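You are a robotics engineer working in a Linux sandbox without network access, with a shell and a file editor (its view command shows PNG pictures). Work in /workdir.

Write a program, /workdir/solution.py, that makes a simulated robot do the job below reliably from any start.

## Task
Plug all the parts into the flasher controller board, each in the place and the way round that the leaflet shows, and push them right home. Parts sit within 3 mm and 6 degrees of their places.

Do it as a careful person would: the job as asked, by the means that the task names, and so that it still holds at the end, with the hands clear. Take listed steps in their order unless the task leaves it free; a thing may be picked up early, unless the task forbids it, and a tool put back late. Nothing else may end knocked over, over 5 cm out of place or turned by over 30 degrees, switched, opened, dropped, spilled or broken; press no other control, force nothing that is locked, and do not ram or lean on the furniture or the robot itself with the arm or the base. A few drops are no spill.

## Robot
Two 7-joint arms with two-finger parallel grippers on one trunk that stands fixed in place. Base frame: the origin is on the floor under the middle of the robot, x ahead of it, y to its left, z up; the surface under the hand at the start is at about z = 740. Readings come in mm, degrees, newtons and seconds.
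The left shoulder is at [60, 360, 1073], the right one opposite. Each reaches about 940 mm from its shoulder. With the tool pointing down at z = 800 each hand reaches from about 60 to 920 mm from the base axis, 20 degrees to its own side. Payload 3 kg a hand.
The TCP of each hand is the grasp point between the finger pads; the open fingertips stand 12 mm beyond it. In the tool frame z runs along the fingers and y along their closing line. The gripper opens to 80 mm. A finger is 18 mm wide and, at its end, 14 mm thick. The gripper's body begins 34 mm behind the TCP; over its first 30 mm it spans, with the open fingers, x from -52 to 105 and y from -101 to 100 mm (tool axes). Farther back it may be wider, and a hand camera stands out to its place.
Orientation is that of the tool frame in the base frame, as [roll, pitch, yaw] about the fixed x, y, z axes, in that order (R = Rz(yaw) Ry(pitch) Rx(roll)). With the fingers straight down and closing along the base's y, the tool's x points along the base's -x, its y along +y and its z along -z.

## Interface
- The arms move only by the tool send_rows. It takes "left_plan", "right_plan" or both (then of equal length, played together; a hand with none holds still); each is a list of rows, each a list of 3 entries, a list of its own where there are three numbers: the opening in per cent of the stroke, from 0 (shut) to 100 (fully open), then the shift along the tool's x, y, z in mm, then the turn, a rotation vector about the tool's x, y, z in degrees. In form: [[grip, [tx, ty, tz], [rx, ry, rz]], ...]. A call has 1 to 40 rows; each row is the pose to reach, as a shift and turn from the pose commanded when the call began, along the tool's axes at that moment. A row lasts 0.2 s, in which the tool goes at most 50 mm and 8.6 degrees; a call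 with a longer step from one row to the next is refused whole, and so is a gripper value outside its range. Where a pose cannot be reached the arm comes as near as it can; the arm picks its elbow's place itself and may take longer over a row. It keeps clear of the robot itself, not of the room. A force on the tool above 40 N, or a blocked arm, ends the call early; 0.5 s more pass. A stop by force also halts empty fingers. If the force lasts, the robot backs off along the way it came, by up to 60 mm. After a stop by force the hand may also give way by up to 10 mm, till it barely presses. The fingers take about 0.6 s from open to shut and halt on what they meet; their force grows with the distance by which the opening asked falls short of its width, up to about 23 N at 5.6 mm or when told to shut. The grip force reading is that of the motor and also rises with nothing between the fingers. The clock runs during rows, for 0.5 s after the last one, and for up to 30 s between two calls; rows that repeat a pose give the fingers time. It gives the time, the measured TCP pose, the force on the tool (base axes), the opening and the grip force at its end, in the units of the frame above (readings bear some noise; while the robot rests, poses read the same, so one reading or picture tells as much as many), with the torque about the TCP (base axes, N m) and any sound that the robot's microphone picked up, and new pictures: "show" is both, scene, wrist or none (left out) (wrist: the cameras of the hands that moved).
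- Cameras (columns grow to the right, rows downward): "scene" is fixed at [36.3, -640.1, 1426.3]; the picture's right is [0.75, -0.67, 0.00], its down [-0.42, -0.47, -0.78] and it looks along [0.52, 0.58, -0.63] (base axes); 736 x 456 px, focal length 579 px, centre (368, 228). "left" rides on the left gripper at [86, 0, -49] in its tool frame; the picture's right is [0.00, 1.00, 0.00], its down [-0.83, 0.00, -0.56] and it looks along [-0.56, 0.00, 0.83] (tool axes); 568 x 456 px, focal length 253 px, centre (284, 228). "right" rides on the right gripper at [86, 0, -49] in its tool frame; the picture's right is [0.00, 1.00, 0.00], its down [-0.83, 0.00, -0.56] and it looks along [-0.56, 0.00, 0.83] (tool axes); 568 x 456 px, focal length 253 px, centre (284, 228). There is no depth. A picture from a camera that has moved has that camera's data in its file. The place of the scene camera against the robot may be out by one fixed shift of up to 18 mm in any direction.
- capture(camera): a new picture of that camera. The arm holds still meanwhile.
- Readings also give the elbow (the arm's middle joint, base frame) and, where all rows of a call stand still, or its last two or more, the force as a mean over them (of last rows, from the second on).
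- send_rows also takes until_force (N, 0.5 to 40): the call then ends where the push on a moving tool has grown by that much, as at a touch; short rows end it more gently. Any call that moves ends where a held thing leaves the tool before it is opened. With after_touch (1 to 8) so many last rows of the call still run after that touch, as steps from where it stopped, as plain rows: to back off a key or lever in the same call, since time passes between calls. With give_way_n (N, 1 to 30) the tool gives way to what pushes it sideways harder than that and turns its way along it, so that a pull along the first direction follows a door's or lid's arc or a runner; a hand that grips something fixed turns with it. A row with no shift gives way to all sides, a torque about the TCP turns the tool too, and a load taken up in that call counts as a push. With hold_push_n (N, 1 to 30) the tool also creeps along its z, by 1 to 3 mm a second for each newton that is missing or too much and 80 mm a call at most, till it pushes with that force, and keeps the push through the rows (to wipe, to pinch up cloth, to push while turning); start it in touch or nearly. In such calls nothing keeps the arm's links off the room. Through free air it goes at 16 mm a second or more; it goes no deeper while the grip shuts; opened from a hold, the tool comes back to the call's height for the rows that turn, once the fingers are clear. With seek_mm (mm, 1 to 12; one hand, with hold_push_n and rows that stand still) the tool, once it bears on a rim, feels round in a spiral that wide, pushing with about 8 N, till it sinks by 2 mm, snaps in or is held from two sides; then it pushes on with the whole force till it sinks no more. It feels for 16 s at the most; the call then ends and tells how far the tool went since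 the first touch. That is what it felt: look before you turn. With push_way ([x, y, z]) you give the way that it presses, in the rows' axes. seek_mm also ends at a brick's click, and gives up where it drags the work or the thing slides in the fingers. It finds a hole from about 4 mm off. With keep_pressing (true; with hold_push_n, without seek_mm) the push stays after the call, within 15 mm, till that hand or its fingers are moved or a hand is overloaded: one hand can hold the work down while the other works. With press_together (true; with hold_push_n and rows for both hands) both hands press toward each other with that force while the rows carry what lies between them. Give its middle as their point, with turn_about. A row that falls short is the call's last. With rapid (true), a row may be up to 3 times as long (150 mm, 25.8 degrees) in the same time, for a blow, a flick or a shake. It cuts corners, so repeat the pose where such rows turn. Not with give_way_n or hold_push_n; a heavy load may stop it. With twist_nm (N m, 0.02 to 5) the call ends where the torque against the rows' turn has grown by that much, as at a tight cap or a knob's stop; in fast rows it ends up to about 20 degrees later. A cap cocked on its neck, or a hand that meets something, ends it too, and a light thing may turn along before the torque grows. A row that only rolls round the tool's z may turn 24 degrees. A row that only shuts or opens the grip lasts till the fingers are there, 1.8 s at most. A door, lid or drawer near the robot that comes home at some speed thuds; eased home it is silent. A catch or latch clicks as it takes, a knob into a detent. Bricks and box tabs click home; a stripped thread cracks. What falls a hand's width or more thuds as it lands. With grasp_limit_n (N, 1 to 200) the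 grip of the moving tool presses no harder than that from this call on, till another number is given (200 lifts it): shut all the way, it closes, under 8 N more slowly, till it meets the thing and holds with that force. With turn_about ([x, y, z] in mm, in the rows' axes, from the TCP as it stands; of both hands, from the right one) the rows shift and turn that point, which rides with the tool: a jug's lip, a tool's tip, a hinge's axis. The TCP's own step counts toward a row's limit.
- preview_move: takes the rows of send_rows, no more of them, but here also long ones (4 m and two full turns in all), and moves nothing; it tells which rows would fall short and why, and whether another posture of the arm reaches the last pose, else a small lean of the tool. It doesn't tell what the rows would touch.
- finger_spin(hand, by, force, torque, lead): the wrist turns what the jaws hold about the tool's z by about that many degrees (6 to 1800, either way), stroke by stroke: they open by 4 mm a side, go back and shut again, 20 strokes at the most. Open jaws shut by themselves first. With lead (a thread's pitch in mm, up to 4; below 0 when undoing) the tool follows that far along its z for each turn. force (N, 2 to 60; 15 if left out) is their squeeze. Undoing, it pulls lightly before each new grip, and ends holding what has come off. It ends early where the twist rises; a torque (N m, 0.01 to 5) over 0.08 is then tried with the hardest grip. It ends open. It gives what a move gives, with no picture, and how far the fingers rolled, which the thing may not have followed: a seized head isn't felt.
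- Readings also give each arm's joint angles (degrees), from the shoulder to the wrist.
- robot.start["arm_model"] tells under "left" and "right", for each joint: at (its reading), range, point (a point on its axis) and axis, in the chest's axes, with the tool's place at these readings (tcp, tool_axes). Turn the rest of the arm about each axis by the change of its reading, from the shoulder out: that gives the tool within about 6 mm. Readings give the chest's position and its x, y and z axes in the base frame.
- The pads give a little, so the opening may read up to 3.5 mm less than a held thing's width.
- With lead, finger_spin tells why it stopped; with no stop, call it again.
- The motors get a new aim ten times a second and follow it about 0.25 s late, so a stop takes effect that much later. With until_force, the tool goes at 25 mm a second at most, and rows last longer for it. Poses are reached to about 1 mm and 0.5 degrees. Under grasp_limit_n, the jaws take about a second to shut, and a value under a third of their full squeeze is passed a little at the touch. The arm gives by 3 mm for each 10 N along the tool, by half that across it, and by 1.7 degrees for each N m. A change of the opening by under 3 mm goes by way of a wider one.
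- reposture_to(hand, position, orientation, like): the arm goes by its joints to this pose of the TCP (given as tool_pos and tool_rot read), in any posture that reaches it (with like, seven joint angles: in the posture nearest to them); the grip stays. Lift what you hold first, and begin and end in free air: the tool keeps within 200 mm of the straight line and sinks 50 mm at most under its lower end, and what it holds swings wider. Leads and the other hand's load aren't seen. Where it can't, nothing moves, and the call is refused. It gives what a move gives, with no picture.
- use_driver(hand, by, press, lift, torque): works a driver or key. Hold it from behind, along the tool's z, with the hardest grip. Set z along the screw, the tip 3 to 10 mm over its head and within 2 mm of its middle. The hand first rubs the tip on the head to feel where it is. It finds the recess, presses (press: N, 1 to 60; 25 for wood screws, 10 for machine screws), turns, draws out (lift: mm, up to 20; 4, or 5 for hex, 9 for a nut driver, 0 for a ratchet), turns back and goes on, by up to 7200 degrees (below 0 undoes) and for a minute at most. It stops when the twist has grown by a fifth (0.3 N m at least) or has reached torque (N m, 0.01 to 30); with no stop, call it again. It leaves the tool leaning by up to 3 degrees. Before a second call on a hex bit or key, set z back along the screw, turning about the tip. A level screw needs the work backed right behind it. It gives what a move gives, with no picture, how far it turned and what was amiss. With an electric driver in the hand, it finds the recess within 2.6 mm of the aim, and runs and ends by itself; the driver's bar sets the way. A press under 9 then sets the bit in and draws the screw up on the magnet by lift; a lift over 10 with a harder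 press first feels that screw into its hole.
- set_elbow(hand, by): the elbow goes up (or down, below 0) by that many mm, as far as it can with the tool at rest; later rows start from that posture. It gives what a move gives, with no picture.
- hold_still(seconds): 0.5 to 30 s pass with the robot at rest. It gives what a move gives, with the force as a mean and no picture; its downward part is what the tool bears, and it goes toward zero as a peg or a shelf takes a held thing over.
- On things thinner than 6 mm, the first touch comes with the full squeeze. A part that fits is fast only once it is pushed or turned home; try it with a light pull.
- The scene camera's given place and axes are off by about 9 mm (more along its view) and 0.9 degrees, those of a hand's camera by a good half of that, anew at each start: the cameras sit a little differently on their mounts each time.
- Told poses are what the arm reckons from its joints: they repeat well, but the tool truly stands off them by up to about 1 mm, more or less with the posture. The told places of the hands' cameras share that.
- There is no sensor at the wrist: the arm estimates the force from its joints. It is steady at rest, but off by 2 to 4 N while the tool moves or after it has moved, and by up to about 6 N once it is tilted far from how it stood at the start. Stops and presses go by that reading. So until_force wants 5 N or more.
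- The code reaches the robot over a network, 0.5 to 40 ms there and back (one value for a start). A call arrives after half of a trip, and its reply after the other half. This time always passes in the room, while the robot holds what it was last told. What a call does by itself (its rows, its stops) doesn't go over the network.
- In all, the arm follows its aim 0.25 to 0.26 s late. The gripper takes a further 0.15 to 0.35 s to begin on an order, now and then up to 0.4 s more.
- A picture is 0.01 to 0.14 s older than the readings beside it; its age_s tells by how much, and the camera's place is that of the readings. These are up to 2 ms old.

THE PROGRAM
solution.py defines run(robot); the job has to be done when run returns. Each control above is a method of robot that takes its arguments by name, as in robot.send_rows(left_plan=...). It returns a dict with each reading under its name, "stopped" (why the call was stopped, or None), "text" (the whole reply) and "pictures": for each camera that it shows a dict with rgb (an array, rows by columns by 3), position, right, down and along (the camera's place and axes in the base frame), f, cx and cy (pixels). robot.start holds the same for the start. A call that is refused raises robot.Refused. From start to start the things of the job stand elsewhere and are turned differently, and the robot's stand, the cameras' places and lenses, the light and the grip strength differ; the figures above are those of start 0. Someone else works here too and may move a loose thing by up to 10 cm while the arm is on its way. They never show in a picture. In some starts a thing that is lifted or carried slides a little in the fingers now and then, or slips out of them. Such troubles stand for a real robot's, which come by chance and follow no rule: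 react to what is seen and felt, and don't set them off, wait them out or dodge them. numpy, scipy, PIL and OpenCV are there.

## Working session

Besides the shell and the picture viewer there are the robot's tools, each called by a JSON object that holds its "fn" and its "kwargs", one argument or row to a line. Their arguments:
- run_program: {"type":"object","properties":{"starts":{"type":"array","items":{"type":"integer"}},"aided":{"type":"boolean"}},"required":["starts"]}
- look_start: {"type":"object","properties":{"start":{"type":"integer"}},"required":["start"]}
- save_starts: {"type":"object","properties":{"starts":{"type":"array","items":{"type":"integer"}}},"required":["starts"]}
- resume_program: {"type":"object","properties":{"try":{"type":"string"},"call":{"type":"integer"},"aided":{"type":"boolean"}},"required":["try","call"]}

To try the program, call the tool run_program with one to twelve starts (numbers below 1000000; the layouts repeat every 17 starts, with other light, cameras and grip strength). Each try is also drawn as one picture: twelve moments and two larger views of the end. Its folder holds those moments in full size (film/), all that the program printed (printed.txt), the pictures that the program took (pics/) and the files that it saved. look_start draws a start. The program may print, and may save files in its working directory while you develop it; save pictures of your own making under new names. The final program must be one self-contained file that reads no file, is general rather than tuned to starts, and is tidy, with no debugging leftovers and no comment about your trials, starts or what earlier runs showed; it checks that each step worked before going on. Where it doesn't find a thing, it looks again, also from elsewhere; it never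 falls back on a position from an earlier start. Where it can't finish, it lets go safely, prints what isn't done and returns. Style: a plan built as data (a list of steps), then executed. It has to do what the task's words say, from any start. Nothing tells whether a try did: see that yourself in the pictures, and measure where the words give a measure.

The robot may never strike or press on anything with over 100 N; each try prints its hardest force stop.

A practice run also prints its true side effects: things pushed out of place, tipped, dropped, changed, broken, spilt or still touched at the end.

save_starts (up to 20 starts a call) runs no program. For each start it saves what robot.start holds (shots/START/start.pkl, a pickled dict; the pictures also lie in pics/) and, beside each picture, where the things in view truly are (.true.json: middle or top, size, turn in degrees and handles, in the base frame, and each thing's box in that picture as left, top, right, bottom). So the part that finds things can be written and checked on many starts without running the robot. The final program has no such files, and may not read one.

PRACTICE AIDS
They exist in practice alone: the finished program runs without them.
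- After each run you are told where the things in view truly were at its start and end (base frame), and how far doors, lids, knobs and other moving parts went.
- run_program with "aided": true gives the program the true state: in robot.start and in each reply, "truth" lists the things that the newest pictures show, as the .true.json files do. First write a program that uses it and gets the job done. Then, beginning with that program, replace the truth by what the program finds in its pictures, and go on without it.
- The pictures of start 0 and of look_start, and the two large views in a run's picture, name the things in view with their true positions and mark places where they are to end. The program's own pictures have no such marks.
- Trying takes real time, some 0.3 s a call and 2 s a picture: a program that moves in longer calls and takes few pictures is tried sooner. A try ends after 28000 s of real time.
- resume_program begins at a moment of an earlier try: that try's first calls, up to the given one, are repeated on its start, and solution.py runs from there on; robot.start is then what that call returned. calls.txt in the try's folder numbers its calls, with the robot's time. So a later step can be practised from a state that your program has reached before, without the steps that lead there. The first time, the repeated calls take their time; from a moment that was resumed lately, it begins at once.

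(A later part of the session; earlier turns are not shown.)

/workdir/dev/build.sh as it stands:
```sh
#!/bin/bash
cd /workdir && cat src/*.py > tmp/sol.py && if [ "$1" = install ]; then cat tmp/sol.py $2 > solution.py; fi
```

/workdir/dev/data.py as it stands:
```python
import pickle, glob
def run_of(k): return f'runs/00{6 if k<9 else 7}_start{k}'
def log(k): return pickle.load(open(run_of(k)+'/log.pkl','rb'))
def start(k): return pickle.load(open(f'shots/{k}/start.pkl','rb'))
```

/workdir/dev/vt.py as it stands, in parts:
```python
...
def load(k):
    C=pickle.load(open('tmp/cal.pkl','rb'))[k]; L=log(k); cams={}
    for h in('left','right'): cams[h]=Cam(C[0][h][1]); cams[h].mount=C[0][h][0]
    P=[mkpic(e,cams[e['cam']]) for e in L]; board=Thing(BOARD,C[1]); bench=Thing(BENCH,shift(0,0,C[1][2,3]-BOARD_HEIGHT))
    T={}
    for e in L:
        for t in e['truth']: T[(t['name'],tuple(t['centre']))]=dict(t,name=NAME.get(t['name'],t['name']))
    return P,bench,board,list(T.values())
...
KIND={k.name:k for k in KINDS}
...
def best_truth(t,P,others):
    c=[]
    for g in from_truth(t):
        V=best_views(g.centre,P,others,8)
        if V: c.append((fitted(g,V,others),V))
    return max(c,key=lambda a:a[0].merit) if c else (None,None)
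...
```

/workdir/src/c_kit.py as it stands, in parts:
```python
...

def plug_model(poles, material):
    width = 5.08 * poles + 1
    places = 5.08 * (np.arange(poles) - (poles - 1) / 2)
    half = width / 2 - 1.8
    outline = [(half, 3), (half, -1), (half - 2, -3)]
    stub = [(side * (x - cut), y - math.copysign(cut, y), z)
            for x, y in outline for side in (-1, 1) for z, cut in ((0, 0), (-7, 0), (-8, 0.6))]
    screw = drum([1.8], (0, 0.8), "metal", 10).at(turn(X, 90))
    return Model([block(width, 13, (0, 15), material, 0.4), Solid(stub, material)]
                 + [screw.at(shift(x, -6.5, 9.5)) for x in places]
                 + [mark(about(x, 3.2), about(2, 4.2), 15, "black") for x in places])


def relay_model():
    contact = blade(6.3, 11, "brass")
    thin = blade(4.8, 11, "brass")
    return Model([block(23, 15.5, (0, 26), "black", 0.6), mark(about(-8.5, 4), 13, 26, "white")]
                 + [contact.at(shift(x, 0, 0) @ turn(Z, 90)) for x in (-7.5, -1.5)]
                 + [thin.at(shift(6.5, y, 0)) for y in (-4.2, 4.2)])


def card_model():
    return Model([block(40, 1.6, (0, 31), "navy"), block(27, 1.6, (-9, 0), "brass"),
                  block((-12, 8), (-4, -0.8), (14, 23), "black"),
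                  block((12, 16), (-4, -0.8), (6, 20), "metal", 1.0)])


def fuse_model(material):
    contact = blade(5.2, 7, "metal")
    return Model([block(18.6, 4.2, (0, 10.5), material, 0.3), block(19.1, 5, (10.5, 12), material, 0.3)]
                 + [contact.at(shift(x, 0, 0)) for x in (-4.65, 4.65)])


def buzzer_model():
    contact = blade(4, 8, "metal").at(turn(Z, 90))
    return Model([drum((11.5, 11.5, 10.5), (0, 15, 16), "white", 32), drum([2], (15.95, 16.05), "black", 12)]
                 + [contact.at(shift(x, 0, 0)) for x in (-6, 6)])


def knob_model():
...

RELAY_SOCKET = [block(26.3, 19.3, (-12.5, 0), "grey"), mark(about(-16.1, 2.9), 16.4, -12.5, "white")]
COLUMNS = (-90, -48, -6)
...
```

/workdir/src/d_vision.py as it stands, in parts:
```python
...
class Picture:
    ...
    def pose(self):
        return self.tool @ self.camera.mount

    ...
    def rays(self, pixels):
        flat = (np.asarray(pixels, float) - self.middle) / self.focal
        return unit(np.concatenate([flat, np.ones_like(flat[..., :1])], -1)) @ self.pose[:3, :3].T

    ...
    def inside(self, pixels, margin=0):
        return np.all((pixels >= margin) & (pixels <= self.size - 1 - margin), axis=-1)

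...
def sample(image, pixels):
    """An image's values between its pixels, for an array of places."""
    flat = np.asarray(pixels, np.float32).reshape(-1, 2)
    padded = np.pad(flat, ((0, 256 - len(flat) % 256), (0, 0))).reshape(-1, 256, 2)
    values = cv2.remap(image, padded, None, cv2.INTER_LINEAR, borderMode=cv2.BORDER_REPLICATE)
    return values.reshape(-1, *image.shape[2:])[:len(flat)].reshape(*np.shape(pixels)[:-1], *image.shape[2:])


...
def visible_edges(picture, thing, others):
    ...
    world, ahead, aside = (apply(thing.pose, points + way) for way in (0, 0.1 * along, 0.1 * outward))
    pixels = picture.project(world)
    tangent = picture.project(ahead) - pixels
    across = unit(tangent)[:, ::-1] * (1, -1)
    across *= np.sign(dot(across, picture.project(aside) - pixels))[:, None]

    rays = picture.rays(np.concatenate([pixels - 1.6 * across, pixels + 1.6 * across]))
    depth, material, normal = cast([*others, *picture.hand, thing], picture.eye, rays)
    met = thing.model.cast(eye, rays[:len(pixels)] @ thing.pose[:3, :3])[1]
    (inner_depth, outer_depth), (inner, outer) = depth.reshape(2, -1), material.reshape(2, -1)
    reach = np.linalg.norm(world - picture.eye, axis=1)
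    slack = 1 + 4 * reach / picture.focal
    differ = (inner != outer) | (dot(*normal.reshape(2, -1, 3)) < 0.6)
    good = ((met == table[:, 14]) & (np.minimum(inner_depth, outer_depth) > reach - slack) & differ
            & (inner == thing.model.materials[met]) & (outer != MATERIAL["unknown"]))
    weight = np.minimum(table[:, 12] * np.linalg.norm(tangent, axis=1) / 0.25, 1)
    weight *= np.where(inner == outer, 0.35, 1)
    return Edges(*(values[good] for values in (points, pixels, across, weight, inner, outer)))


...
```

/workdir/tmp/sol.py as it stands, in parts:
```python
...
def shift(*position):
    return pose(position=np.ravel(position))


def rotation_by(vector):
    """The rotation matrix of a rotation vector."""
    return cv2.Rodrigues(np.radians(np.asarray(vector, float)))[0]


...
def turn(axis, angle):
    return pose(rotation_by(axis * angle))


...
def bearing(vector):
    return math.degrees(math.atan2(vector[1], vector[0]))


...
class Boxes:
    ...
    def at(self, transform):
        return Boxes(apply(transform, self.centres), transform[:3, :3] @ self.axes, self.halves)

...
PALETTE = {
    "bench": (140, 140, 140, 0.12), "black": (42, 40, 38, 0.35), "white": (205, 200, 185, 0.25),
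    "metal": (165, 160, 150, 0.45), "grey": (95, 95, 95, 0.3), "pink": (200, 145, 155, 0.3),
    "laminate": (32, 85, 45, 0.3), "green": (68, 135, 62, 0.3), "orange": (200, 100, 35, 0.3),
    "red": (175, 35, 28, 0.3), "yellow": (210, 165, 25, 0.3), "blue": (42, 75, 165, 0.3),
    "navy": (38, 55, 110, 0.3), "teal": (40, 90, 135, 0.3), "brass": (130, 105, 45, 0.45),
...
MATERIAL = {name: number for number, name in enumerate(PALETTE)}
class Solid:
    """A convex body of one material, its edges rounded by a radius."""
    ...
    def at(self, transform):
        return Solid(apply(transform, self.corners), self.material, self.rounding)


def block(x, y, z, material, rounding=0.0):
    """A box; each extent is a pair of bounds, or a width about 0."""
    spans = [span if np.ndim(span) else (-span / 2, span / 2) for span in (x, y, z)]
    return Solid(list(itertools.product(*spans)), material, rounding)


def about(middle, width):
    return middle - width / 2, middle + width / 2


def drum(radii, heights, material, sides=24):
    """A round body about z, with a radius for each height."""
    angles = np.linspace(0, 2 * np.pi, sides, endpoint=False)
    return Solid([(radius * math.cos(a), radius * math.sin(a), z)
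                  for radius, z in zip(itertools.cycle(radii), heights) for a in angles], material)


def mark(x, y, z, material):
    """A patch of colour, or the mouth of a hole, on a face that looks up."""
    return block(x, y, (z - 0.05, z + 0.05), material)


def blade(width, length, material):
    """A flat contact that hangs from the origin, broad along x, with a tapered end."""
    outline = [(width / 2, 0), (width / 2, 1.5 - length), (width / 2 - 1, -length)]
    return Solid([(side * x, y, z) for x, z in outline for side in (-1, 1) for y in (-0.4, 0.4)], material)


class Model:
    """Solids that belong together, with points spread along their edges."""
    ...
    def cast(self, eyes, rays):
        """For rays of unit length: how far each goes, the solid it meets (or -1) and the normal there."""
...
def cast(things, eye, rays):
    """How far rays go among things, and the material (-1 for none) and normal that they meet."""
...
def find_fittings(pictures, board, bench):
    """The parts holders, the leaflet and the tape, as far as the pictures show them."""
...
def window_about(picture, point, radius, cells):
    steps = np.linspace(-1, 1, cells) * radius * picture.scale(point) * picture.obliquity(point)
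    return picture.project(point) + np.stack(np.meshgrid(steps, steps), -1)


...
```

View /workdir/tmp/a.png

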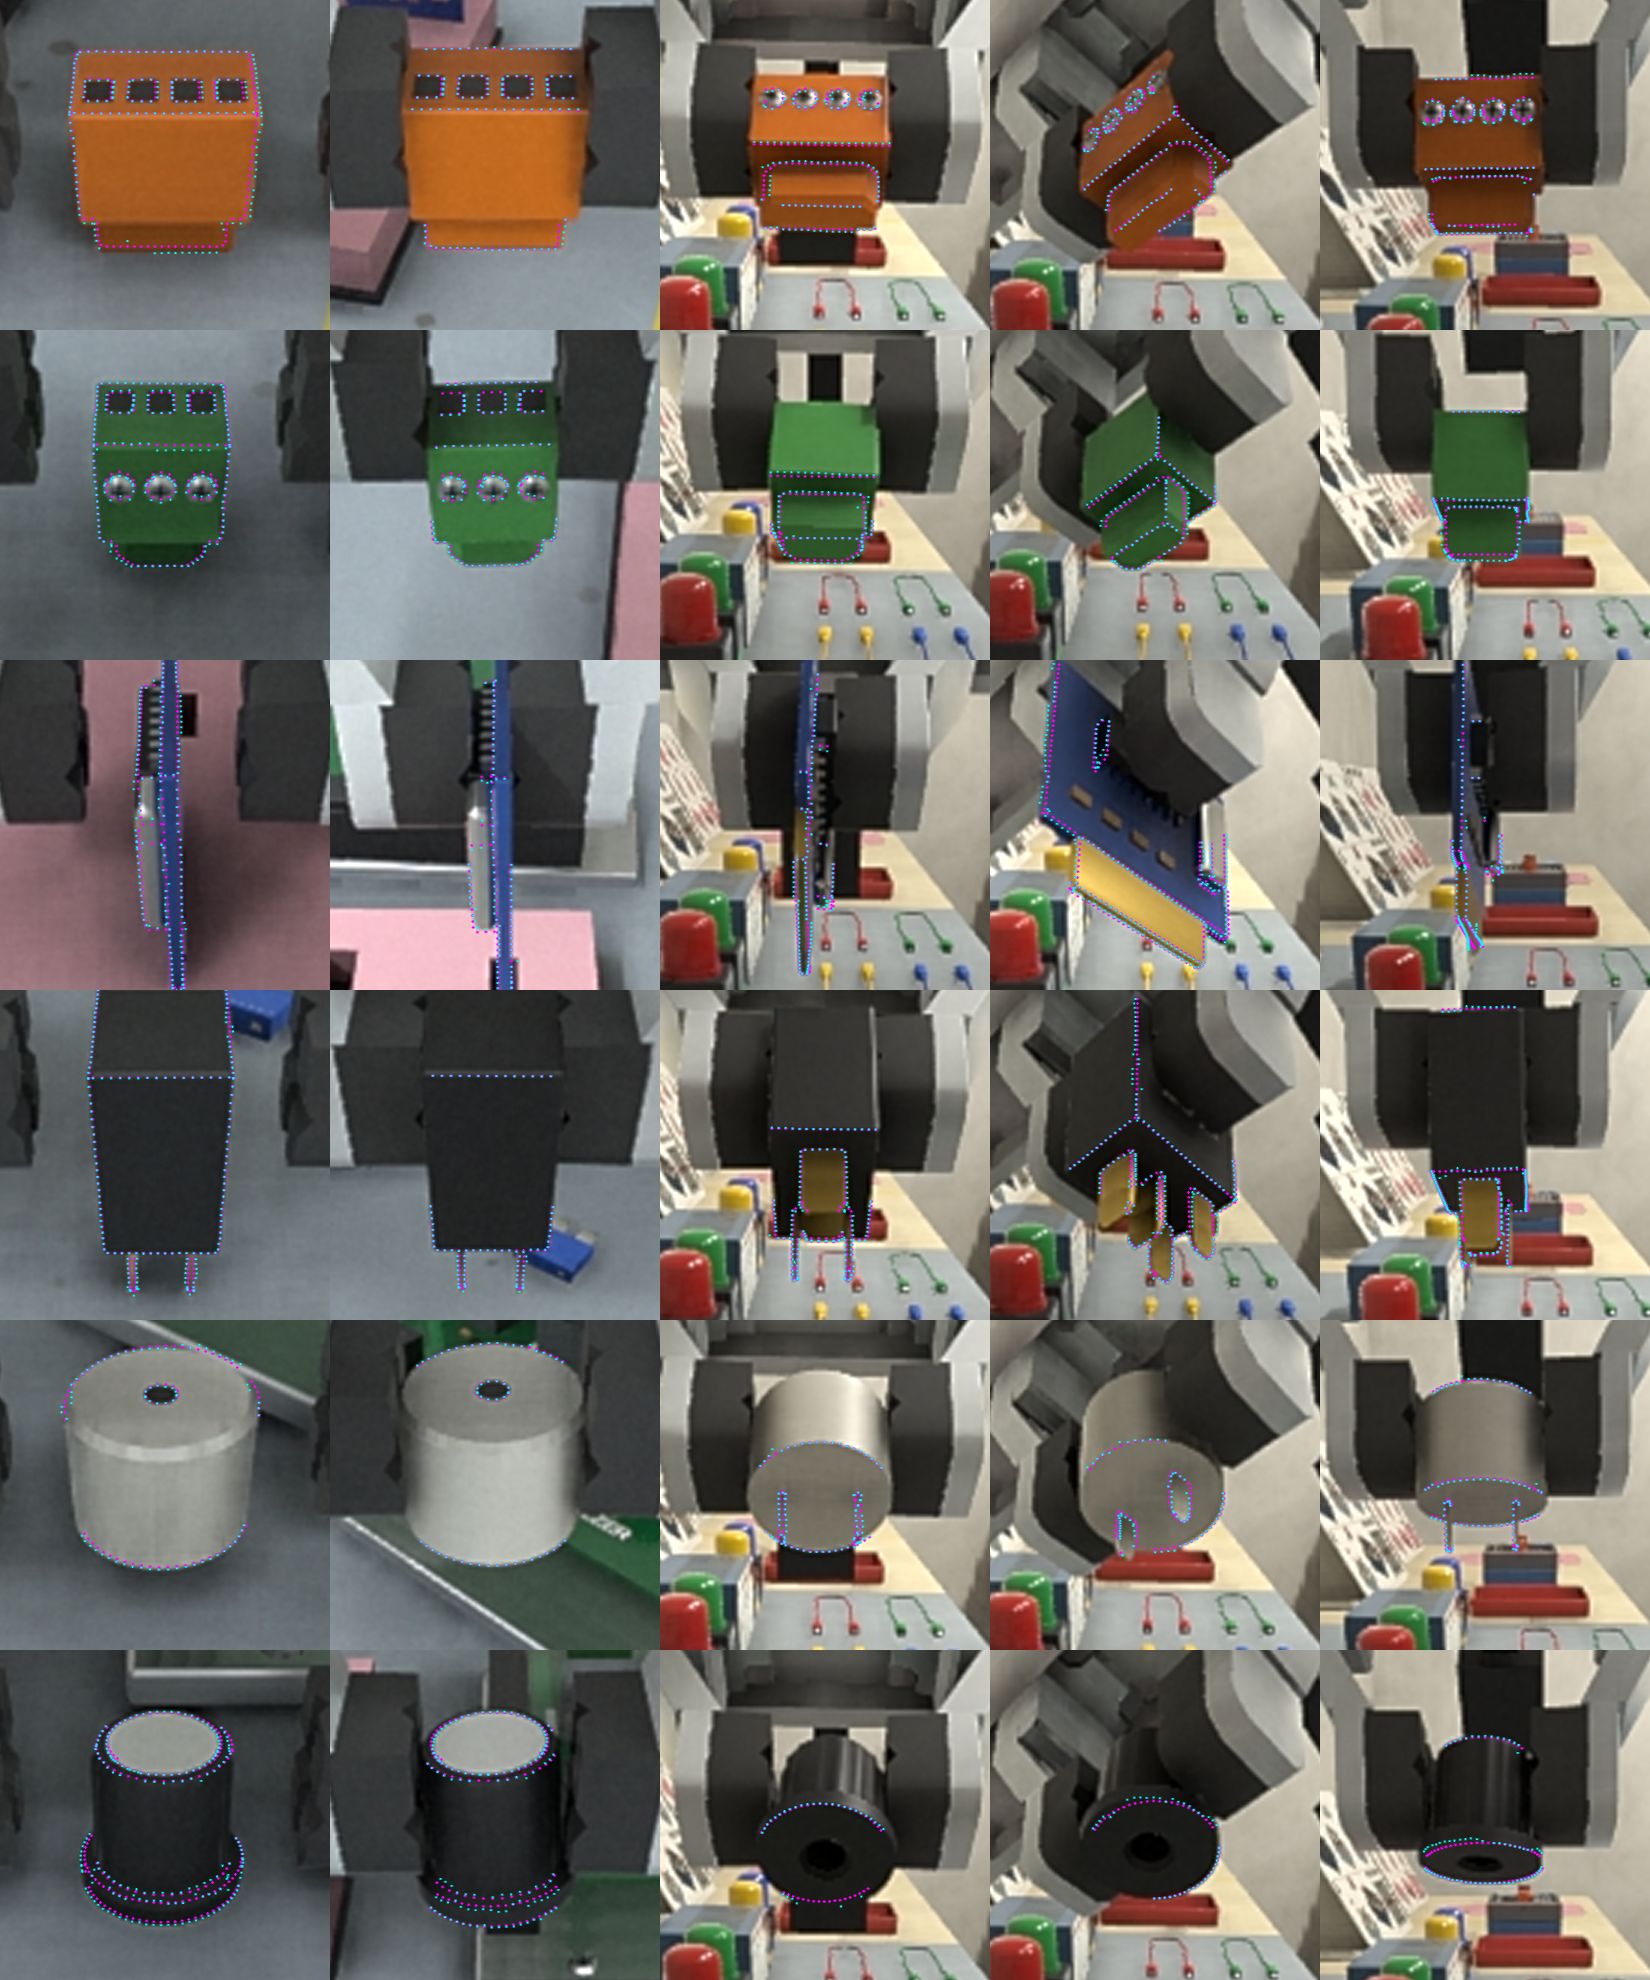

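```bash
cd /workdir && python3 - <<'E'
s=open('src/d_vision.py').read()
s=s.replace("    met = thing.model.cast(eye, rays[:len(pixels)] @ thing.pose[:3, :3])[1]\n","    own_depth, met, _ = thing.model.cast(eye, rays[:len(pixels)] @ thing.pose[:3, :3])\n")
s=s.replace('''    good = ((met == table[:, 14]) & (np.minimum(inner_depth, outer_depth) > reach - slack) & differ
            & (inner == thing.model.materials[met]) & (outer != MATERIAL["unknown"]))''','''    good = ((met == table[:, 14]) & (inner_depth > own_depth - 0.01) & (outer_depth > reach - slack) & differ
            & (outer != MATERIAL["unknown"]))''')
open('src/d_vision.py','w').write(s)
s=open('src/c_kit.py').read()
a=s.index('def plug_model'); b=s.index('RELAY_SOCKET = ')
s=s[:a]+'''def plug_model(poles, material):
    width, places = 5.08 * poles + 1.2, 5.08 * (np.arange(poles) - (poles - 1) / 2)
    half = width / 2 - 1.35
    stub = [(side * (x - cut), y - math.copysign(cut, y), z) for side in (-1, 1)
            for x, y in ((half, 3.3), (half, -1.1), (half - 2.2, -3.3)) for z, cut in ((0, 0), (-7.3, 0), (-8, 0.5))]
    screw = drum([1.8], (0, 0.3), "metal", 10).at(turn(X, 90))
    return Model([block(width, 14, (0, 15), material, 0.4), Solid(stub, material)]
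                 + [screw.at(shift(x, -7, 9.2)) for x in places]
                 + [mark(about(x, 3.3), (0, 4.4), 15.1, "black") for x in places])


def relay_model():
    return Model([block(23, 15.5, (0, 26), "black", 0.6), mark(about(-8.25, 4), 13.2, 26.1, "white")]
                 + [blade(6.4, 11, "brass").at(shift(x, 0, 0) @ turn(Z, 90)) for x in (-7.5, -1.4)]
                 + [blade(4.8, 11, "brass").at(shift(6.5, y, 0)) for y in (-4.2, 4.2)])


def card_model():
    return Model([block(40, 1.6, (0, 31.3), "navy"), block(27.6, 1.6, (-8.5, 0), "brass"),
                  block((-12, 8), (-3.9, -0.8), (15.5, 23.5), "black"),
                  block((12, 16.2), (-4, -0.8), (7, 20.5), "metal", 1.0)])


def fuse_model(material):
    return Model([block(18.4, 3.8, (0, 10.5), material, 0.2), block(19, 4.8, (10.5, 12.4), material, 0.3)]
                 + [blade(5.3, 6.9, "metal").at(shift(x, 0, 0)) for x in (-4.6, 4.6)])


def buzzer_model():
    return Model([drum((11.5, 11.5, 10.4), (0, 14.9, 16), "white", 32), drum([2], (16, 16.1), "black", 12)]
                 + [blade(3.4, 8, "metal").at(shift(x, 0, 0) @ turn(Z, 90)) for x in (-6, 6)])


def knob_model():
    return Model([drum([10.9], (0, 2.3), "black"), drum((9.3, 8.3, 7.5), (2.3, 17.2, 18), "black"),
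                  drum([6.75], (18, 18.1), "white")])


'''+s[b:]
open('src/c_kit.py','w').write(s)
E
cat > dev/t8.py <<'E'
from vt import *
def collect(things,P,others,S,tag=''):
    for p in P:
        for th in things:
            r=th.model.radius; pix=window_about(p,th.centre,r,48 if r<50 else 120); n=len(pix); pix=pix.reshape(-1,2)
            d,m,_=cast([th],p.eye,p.rays(pix)); free=cast([o for o in others if o is not th]+p.hand,p.eye,p.rays(pix))[0]
            ok=(d<free)&p.inside(pix); step=np.linalg.norm(pix[1]-pix[0])
            for mat in np.unique(m[ok]):
                mask=(ok&(m==mat)).reshape(n,n); dist=cv2.distanceTransform(np.uint8(mask),cv2.DIST_L2,3)*step
                sel=(dist>(1.6 if r<50 else 4)).ravel()
                if sel.sum()>2:
                    f=sample(p.features,pix[sel]); S.setdefault((list(PALETTE)[mat],getattr(getattr(th,'kind',None),'name',tag)),[]).append(f[np.random.choice(len(f),20)])
def job(k):
    S={}; P,bench,board,T=load(k); P=P[2:]; F=find_fittings(P,board,bench); others=[bench,board]+F; parts=[]
    for t in T:
        if t['name'] in KIND:
            p,V=best_truth(t,P,others)
            if p: parts.append(p)
    collect(parts,P,others+parts,S); collect([board]+F,P,others+parts,S,'fit')
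    for p in P:
        for q in parts:
            pix=window_about(p,q.centre,25,12).reshape(-1,2); d,m,_=cast(others+parts+p.hand,p.eye,p.rays(pix)); ok=(m==0)&p.inside(pix)
            if ok.sum()>50: S.setdefault(('bench',''),[]).append(sample(p.features,pix[ok])[np.random.choice(ok.sum(),10)])
    return S
if __name__=='__main__':
    from multiprocessing import Pool
    cv2.setNumThreads(1); S={}
    with Pool(2) as pool:
        for s in pool.imap(job,range(17)):
            for k,v in s.items(): S.setdefault(k,[]).extend(v)
    S={k:np.vstack(v) for k,v in S.items()}; pickle.dump(S,open('tmp/colours.pkl','wb'))
    for k in sorted(S):
        f=S[k]; m=np.median(f,0); R=rotation_by(Z*bearing(m)); o=(f-m)@R; lev=np.exp(m[2]); a,b=m[0]*lev,m[1]*lev*1.73; mean=lev-20
        rgb=np.array([mean+b/6+a/2,mean+b/6-a/2,mean-b/3])
        q=np.percentile(o,[5,16,84,95],axis=0)
        print(f'{k[0]:9s}{k[1]:12s}',rgb.round(0),'sat %.2f'%math.hypot(*m[:2]),'rad',q[:,0],'tan',q[:,1],'lev',q[:,2])
E
cd dev && time python3 t8.py
```

```text
bench                 [139. 139. 138.] sat 0.00 rad [-0.01 -0.01  0.01  0.03] tan [-0.01 -0.01  0.01  0.01] lev [-0.3  -0.12  0.03  0.04]
black    buzzer       [78. 73. 67.] sat 0.12 rad [-0.04 -0.03  0.06  0.17] tan [-0.02 -0.01  0.02  0.03] lev [-0.38 -0.29  0.34  0.43]
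black    fit          [54. 51. 50.] sat 0.06 rad [-0.05 -0.02  0.02  0.04] tan [-0.03 -0.02  0.02  0.05] lev [-0.56 -0.3   0.2   0.37]
black    green plug   [37. 66. 31.] sat 0.58 rad [-0.4  -0.25  0.18  0.27] tan [-0.08 -0.05  0.04  0.07] lev [-0.33 -0.21  0.26  0.5 ]
black    knob         [34. 33. 33.] sat 0.04 rad [-0.04 -0.02  0.03  0.05] tan [-0.03 -0.02  0.02  0.03] lev [-0.24 -0.15  0.21  0.41]
black    orange plug  [90. 40. 15.] sat 1.12 rad [-0.5  -0.28  0.18  0.25] tan [-0.05 -0.04  0.01  0.03] lev [-0.17 -0.12  0.15  0.32]
black    relay        [51. 49. 48.] sat 0.04 rad [-0.05 -0.03  0.02  0.05] tan [-0.02 -0.01  0.02  0.03] lev [-0.37 -0.28  0.23  0.39]
black    timer card   [49. 42. 47.] sat 0.11 rad [-0.06 -0.04  0.05  0.07] tan [-0.34 -0.16  0.08  0.11] lev [-0.4  -0.16  0.17  0.32]
blue     blue fuse    [ 55.  85. 156.] sat 0.88 rad [-0.35 -0.18  0.11  0.16] tan [-0.03 -0.02  0.02  0.04] lev [-0.51 -0.09  0.08  0.17]
brass    relay        [73. 62. 36.] sat 0.50 rad [-0.29 -0.16  0.12  0.22] tan [-0.04 -0.02  0.01  0.03] lev [-0.25 -0.13  0.14  0.37]
brass    timer card   [96. 70. 84.] sat 0.25 rad [-0.03 -0.02  0.03  0.03] tan [-0.09 -0.05  0.05  0.07] lev [-0.21 -0.09  0.07  0.09]
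cream    fit          [157. 143. 117.] sat 0.25 rad [-0.03 -0.02  0.04  0.09] tan [-0.01 -0.01  0.01  0.03] lev [-0.66 -0.39  0.26  0.35]
green    fit          [40. 81. 36.] sat 0.69 rad [-0.14 -0.09  0.11  0.21] tan [-0.04 -0.03  0.03  0.05] lev [-0.79 -0.39  0.45  0.6 ]
green    green plug   [ 73. 124.  67.] sat 0.59 rad [-0.22 -0.12  0.07  0.11] tan [-0.06 -0.02  0.02  0.03] lev [-0.53 -0.34  0.25  0.34]
grey     fit          [93. 91. 90.] sat 0.02 rad [-0.03 -0.02  0.01  0.02] tan [-0.02 -0.01  0.02  0.05] lev [-0.73 -0.49  0.14  0.21]
laminate fit          [42. 84. 50.] sat 0.57 rad [-0.38 -0.15  0.13  0.21] tan [-0.09 -0.05  0.04  0.06] lev [-0.24 -0.13  0.16  0.44]
metal    blue fuse    [127. 121. 116.] sat 0.08 rad [-0.09 -0.05  0.03  0.05] tan [-0.03 -0.02  0.01  0.02] lev [-0.42 -0.24  0.44  0.63]
metal    fit          [150. 144. 138.] sat 0.07 rad [-0.03 -0.01  0.02  0.05] tan [-0.01 -0.01  0.01  0.02] lev [-0.29 -0.17  0.29  0.46]
metal    green plug   [113. 123. 105.] sat 0.14 rad [-0.08 -0.06  0.07  0.16] tan [-0.06 -0.05  0.05  0.07] lev [-0.35 -0.23  0.28  0.49]
metal    orange plug  [124. 105.  96.] sat 0.23 rad [-0.04 -0.01  0.04  0.15] tan [-0.02 -0.02  0.    0.01] lev [-0.18 -0.18  0.04  0.13]
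metal    red fuse     [145. 137. 128.] sat 0.11 rad [-0.05 -0.03  0.06  0.11] tan [-0.07 -0.03  0.01  0.01] lev [-0.5  -0.34  0.41  0.49]
metal    timer card   [141. 113. 114.] sat 0.22 rad [-0.19 -0.14  0.11  0.15] tan [-0.08 -0.02  0.03  0.04] lev [-0.45 -0.17  0.21  0.45]
metal    yellow fuse  [155. 146. 137.] sat 0.11 rad [-0.07 -0.04  0.07  0.13] tan [-0.01 -0.    0.01  0.03] lev [-0.52 -0.35  0.4   0.54]
navy     timer card   [66. 62. 96.] sat 0.39 rad [-0.36 -0.25  0.2   0.3 ] tan [-0.23 -0.16  0.16  0.21] lev [-0.26 -0.16  0.24  0.34]
orange   fit          [123.  60.  17.] sat 1.23 rad [-0.48 -0.17  0.14  0.21] tan [-0.16 -0.05  0.05  0.12] lev [-0.87 -0.4   0.4   0.56]
orange   orange plug  [180.  93.  41.] sat 1.12 rad [-0.3  -0.16  0.13  0.18] tan [-0.08 -0.04  0.04  0.06] lev [-0.59 -0.42  0.22  0.26]
pink     fit          [204. 147. 149.] sat 0.35 rad [-0.04 -0.02  0.02  0.03] tan [-0.01 -0.01  0.    0.01] lev [-0.88 -0.42  0.08  0.16]
red      red fuse     [172.  54.  48.] sat 1.26 rad [-0.61 -0.34  0.22  0.3 ] tan [-0.02 -0.01  0.01  0.02] lev [-0.45 -0.13  0.11  0.28]
tape     fit          [180. 159.  86.] sat 0.61 rad [-0.54 -0.47  0.28  0.33] tan [-0.06 -0.03  0.01  0.02] lev [-0.09 -0.04  0.04  0.09]
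teal     fit          [ 47.  81. 112.] sat 0.66 rad [-0.1  -0.05  0.07  0.15] tan [-0.13 -0.09  0.02  0.03] lev [-0.77 -0.61  0.16  0.21]
white    buzzer       [209. 197. 182.] sat 0.13 rad [-0.05 -0.02  0.01  0.03] tan [-0.01 -0.    0.01  0.01] lev [-0.64 -0.48  0.07  0.13]
white    fit          [182. 170. 157.] sat 0.13 rad [-0.14 -0.09  0.01  0.03] tan [-0.01 -0.01  0.13  0.35] lev [-1.06 -0.73  0.19  0.25]
white    knob         [201. 191. 184.] sat 0.08 rad [-0.05 -0.02  0.04  0.04] tan [-0.01 -0.01  0.01  0.02] lev [-0.23 -0.13  0.19  0.34]
white    relay        [235. 223. 210.] sat 0.10 rad [-0.03 -0.01  0.01  0.02] tan [-0.01 -0.    0.    0.01] lev [-0.13 -0.06  0.06  0.1 ]
yellow   yellow fuse  [207. 165.  45.] sat 1.06 rad [-0.45 -0.24  0.14  0.2 ] tan [-0.04 -0.02  0.02  0.04] lev [-0.53 -0.09  0.07  0.16]
real	2m20.109s
user	4m35.222s
sys	0m0.485s
```

```bash
cd /workdir; ls; ls src dev; wc -l src/*.py; cat src/a_geometry.py
```

```text
dev
pics
runs
shots
solution.py
src
start0
tmp
dev:
ba.py
base.py
build.sh
data.py
e1.py
e2.py
e3.py
e4.py
handm.py
iktest.py
mont.py
ortho.py
refine.py
show.py
sweep.py
t1.py
t2.py
t3.py
t4.py
t5.py
t6.py
t7.py
t8.py
vt.py

src:
a_geometry.py
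b_shapes.py
c_kit.py
d_vision.py
e_scene.py
f_parts.py
  154 src/a_geometry.py
  145 src/b_shapes.py
  100 src/c_kit.py
  247 src/d_vision.py
  130 src/e_scene.py
  164 src/f_parts.py
  940 total
"""Plugs the thirteen parts into the flasher controller board, in the leaflet's order.

Lengths are in mm and angles in degrees; a pose is a 4 x 4 matrix.
"""
import copy
import functools
import itertools
import math
from dataclasses import dataclass, field

import cv2
import numpy as np
from scipy.optimize import least_squares
from scipy.spatial import ConvexHull
from scipy.spatial.transform import Rotation

# ----------------------------------------------------------------------------------------------
# Geometry
# ----------------------------------------------------------------------------------------------

X, Y, Z = np.eye(3)


def pose(rotation=None, position=(0, 0, 0)):
    result = np.eye(4)
    if rotation is not None:
        result[:3, :3] = rotation
    result[:3, 3] = position
    return result


def shift(*position):
    return pose(position=np.ravel(position))


def rotation_by(vector):
    """The rotation matrix of a rotation vector."""
    return cv2.Rodrigues(np.radians(np.asarray(vector, float)))[0]


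def rotation_vector(rotation):
    return Rotation.from_matrix(rotation[:3, :3]).as_rotvec(degrees=True)


def turn(axis, angle):
    return pose(rotation_by(axis * angle))


def inverse(transform):
    back = transform[:3, :3].T
    return pose(back, -back @ transform[:3, 3])


def apply(transform, points):
    return np.asarray(points, float) @ transform[:3, :3].T + transform[:3, 3]


def nudged(transform, step):
    """The pose after a step (shift and rotation vector) along its own axes."""
    return transform @ pose(rotation_by(step[3:]), step[:3])


def step_between(first, second):
    relative = inverse(first) @ second
    return np.r_[relative[:3, 3], rotation_vector(relative)]


def adjoint(transform):
    """Takes a small step along a frame's own axes to the frame in which its pose is given."""
    rotation = transform[:3, :3]
    lever = np.radians(np.cross(transform[:3, 3], rotation.T).T)
    return np.block([[rotation, lever], [np.zeros((3, 3)), rotation]])


def unit(vectors):
    return vectors / (np.linalg.norm(vectors, axis=-1, keepdims=True) + 1e-12)


def dot(first, second):
    return np.sum(first * second, axis=-1)


def distance(first, second):
    return float(np.linalg.norm(first[:3, 3] - second[:3, 3]))


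def wrap(angle):
    return (angle + 180) % 360 - 180


def bearing(vector):
    return math.degrees(math.atan2(vector[1], vector[0]))


def angle_between(first, second):
    return math.degrees(math.acos(np.clip(first @ second, -1, 1)))


def tool_pose(position, yaw=0, tilt=0):
    """Fingers down; at yaw 0 the camera is on the robot's side, and a tilt above 0 raises it."""
    return shift(position) @ turn(Z, yaw) @ turn(Y, 180 + tilt)


def tool_yaw(tool):
    return bearing(tool[:3, 1]) - 90


def tool_tilt(tool):
    return math.degrees(math.atan2(tool[2, 0], -tool[2, 2]))


class Boxes:
    """A set of oriented boxes, for collision tests."""

    def __init__(self, centres=(), axes=(), halves=()):
        self.centres = np.reshape(centres, (-1, 3))
        self.axes = np.reshape(axes, (-1, 3, 3))
        self.halves = np.reshape(halves, (-1, 3))

    @classmethod
    def spanning(cls, *spans):
        """Boxes along the axes, each given as (x0, x1, y0, y1, z0, z1)."""
        spans = np.reshape(spans, (-1, 3, 2)).astype(float)
        return cls(spans.mean(2), np.tile(np.eye(3), (len(spans), 1, 1)), np.ptp(spans, axis=2) / 2)

    def at(self, transform):
        return Boxes(apply(transform, self.centres), transform[:3, :3] @ self.axes, self.halves)

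    def __add__(self, other):
        return Boxes(np.vstack([self.centres, other.centres]), np.vstack([self.axes, other.axes]),
                     np.vstack([self.halves, other.halves]))

    def distances(self, points):
        """How far each point is from each box."""
        local = np.einsum("pbi,bij->pbj", np.reshape(points, (-1, 1, 3)) - self.centres, self.axes)
        return np.linalg.norm(np.maximum(np.abs(local) - self.halves, 0), axis=2)

    def gap(self, other, enough=30.0):
        """The least gap to another set, by separating axes; below 0 where they overlap."""
        reach = np.linalg.norm(self.halves, axis=1)[:, None] + enough
        mine, theirs = np.nonzero(other.distances(self.centres) < reach)
        if not len(mine):
            return enough
        a, b = self.axes[mine].transpose(0, 2, 1), other.axes[theirs].transpose(0, 2, 1)
        crossed = np.cross(a[:, :, None], b[:, None]).reshape(-1, 9, 3)
        length = np.linalg.norm(crossed, axis=2, keepdims=True)
        crossed = np.where(length > 1e-3, crossed / (length + 1e-9), a[:, :1])
        ways = np.concatenate([a, b, crossed], axis=1)
        apart = np.abs(ways @ (other.centres[theirs] - self.centres[mine])[:, :, None])
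        apart -= np.abs(ways @ self.axes[mine]) @ self.halves[mine][:, :, None]
        apart -= np.abs(ways @ other.axes[theirs]) @ other.halves[theirs][:, :, None]
        return min(enough, float(apart.max(axis=1).min()))
```

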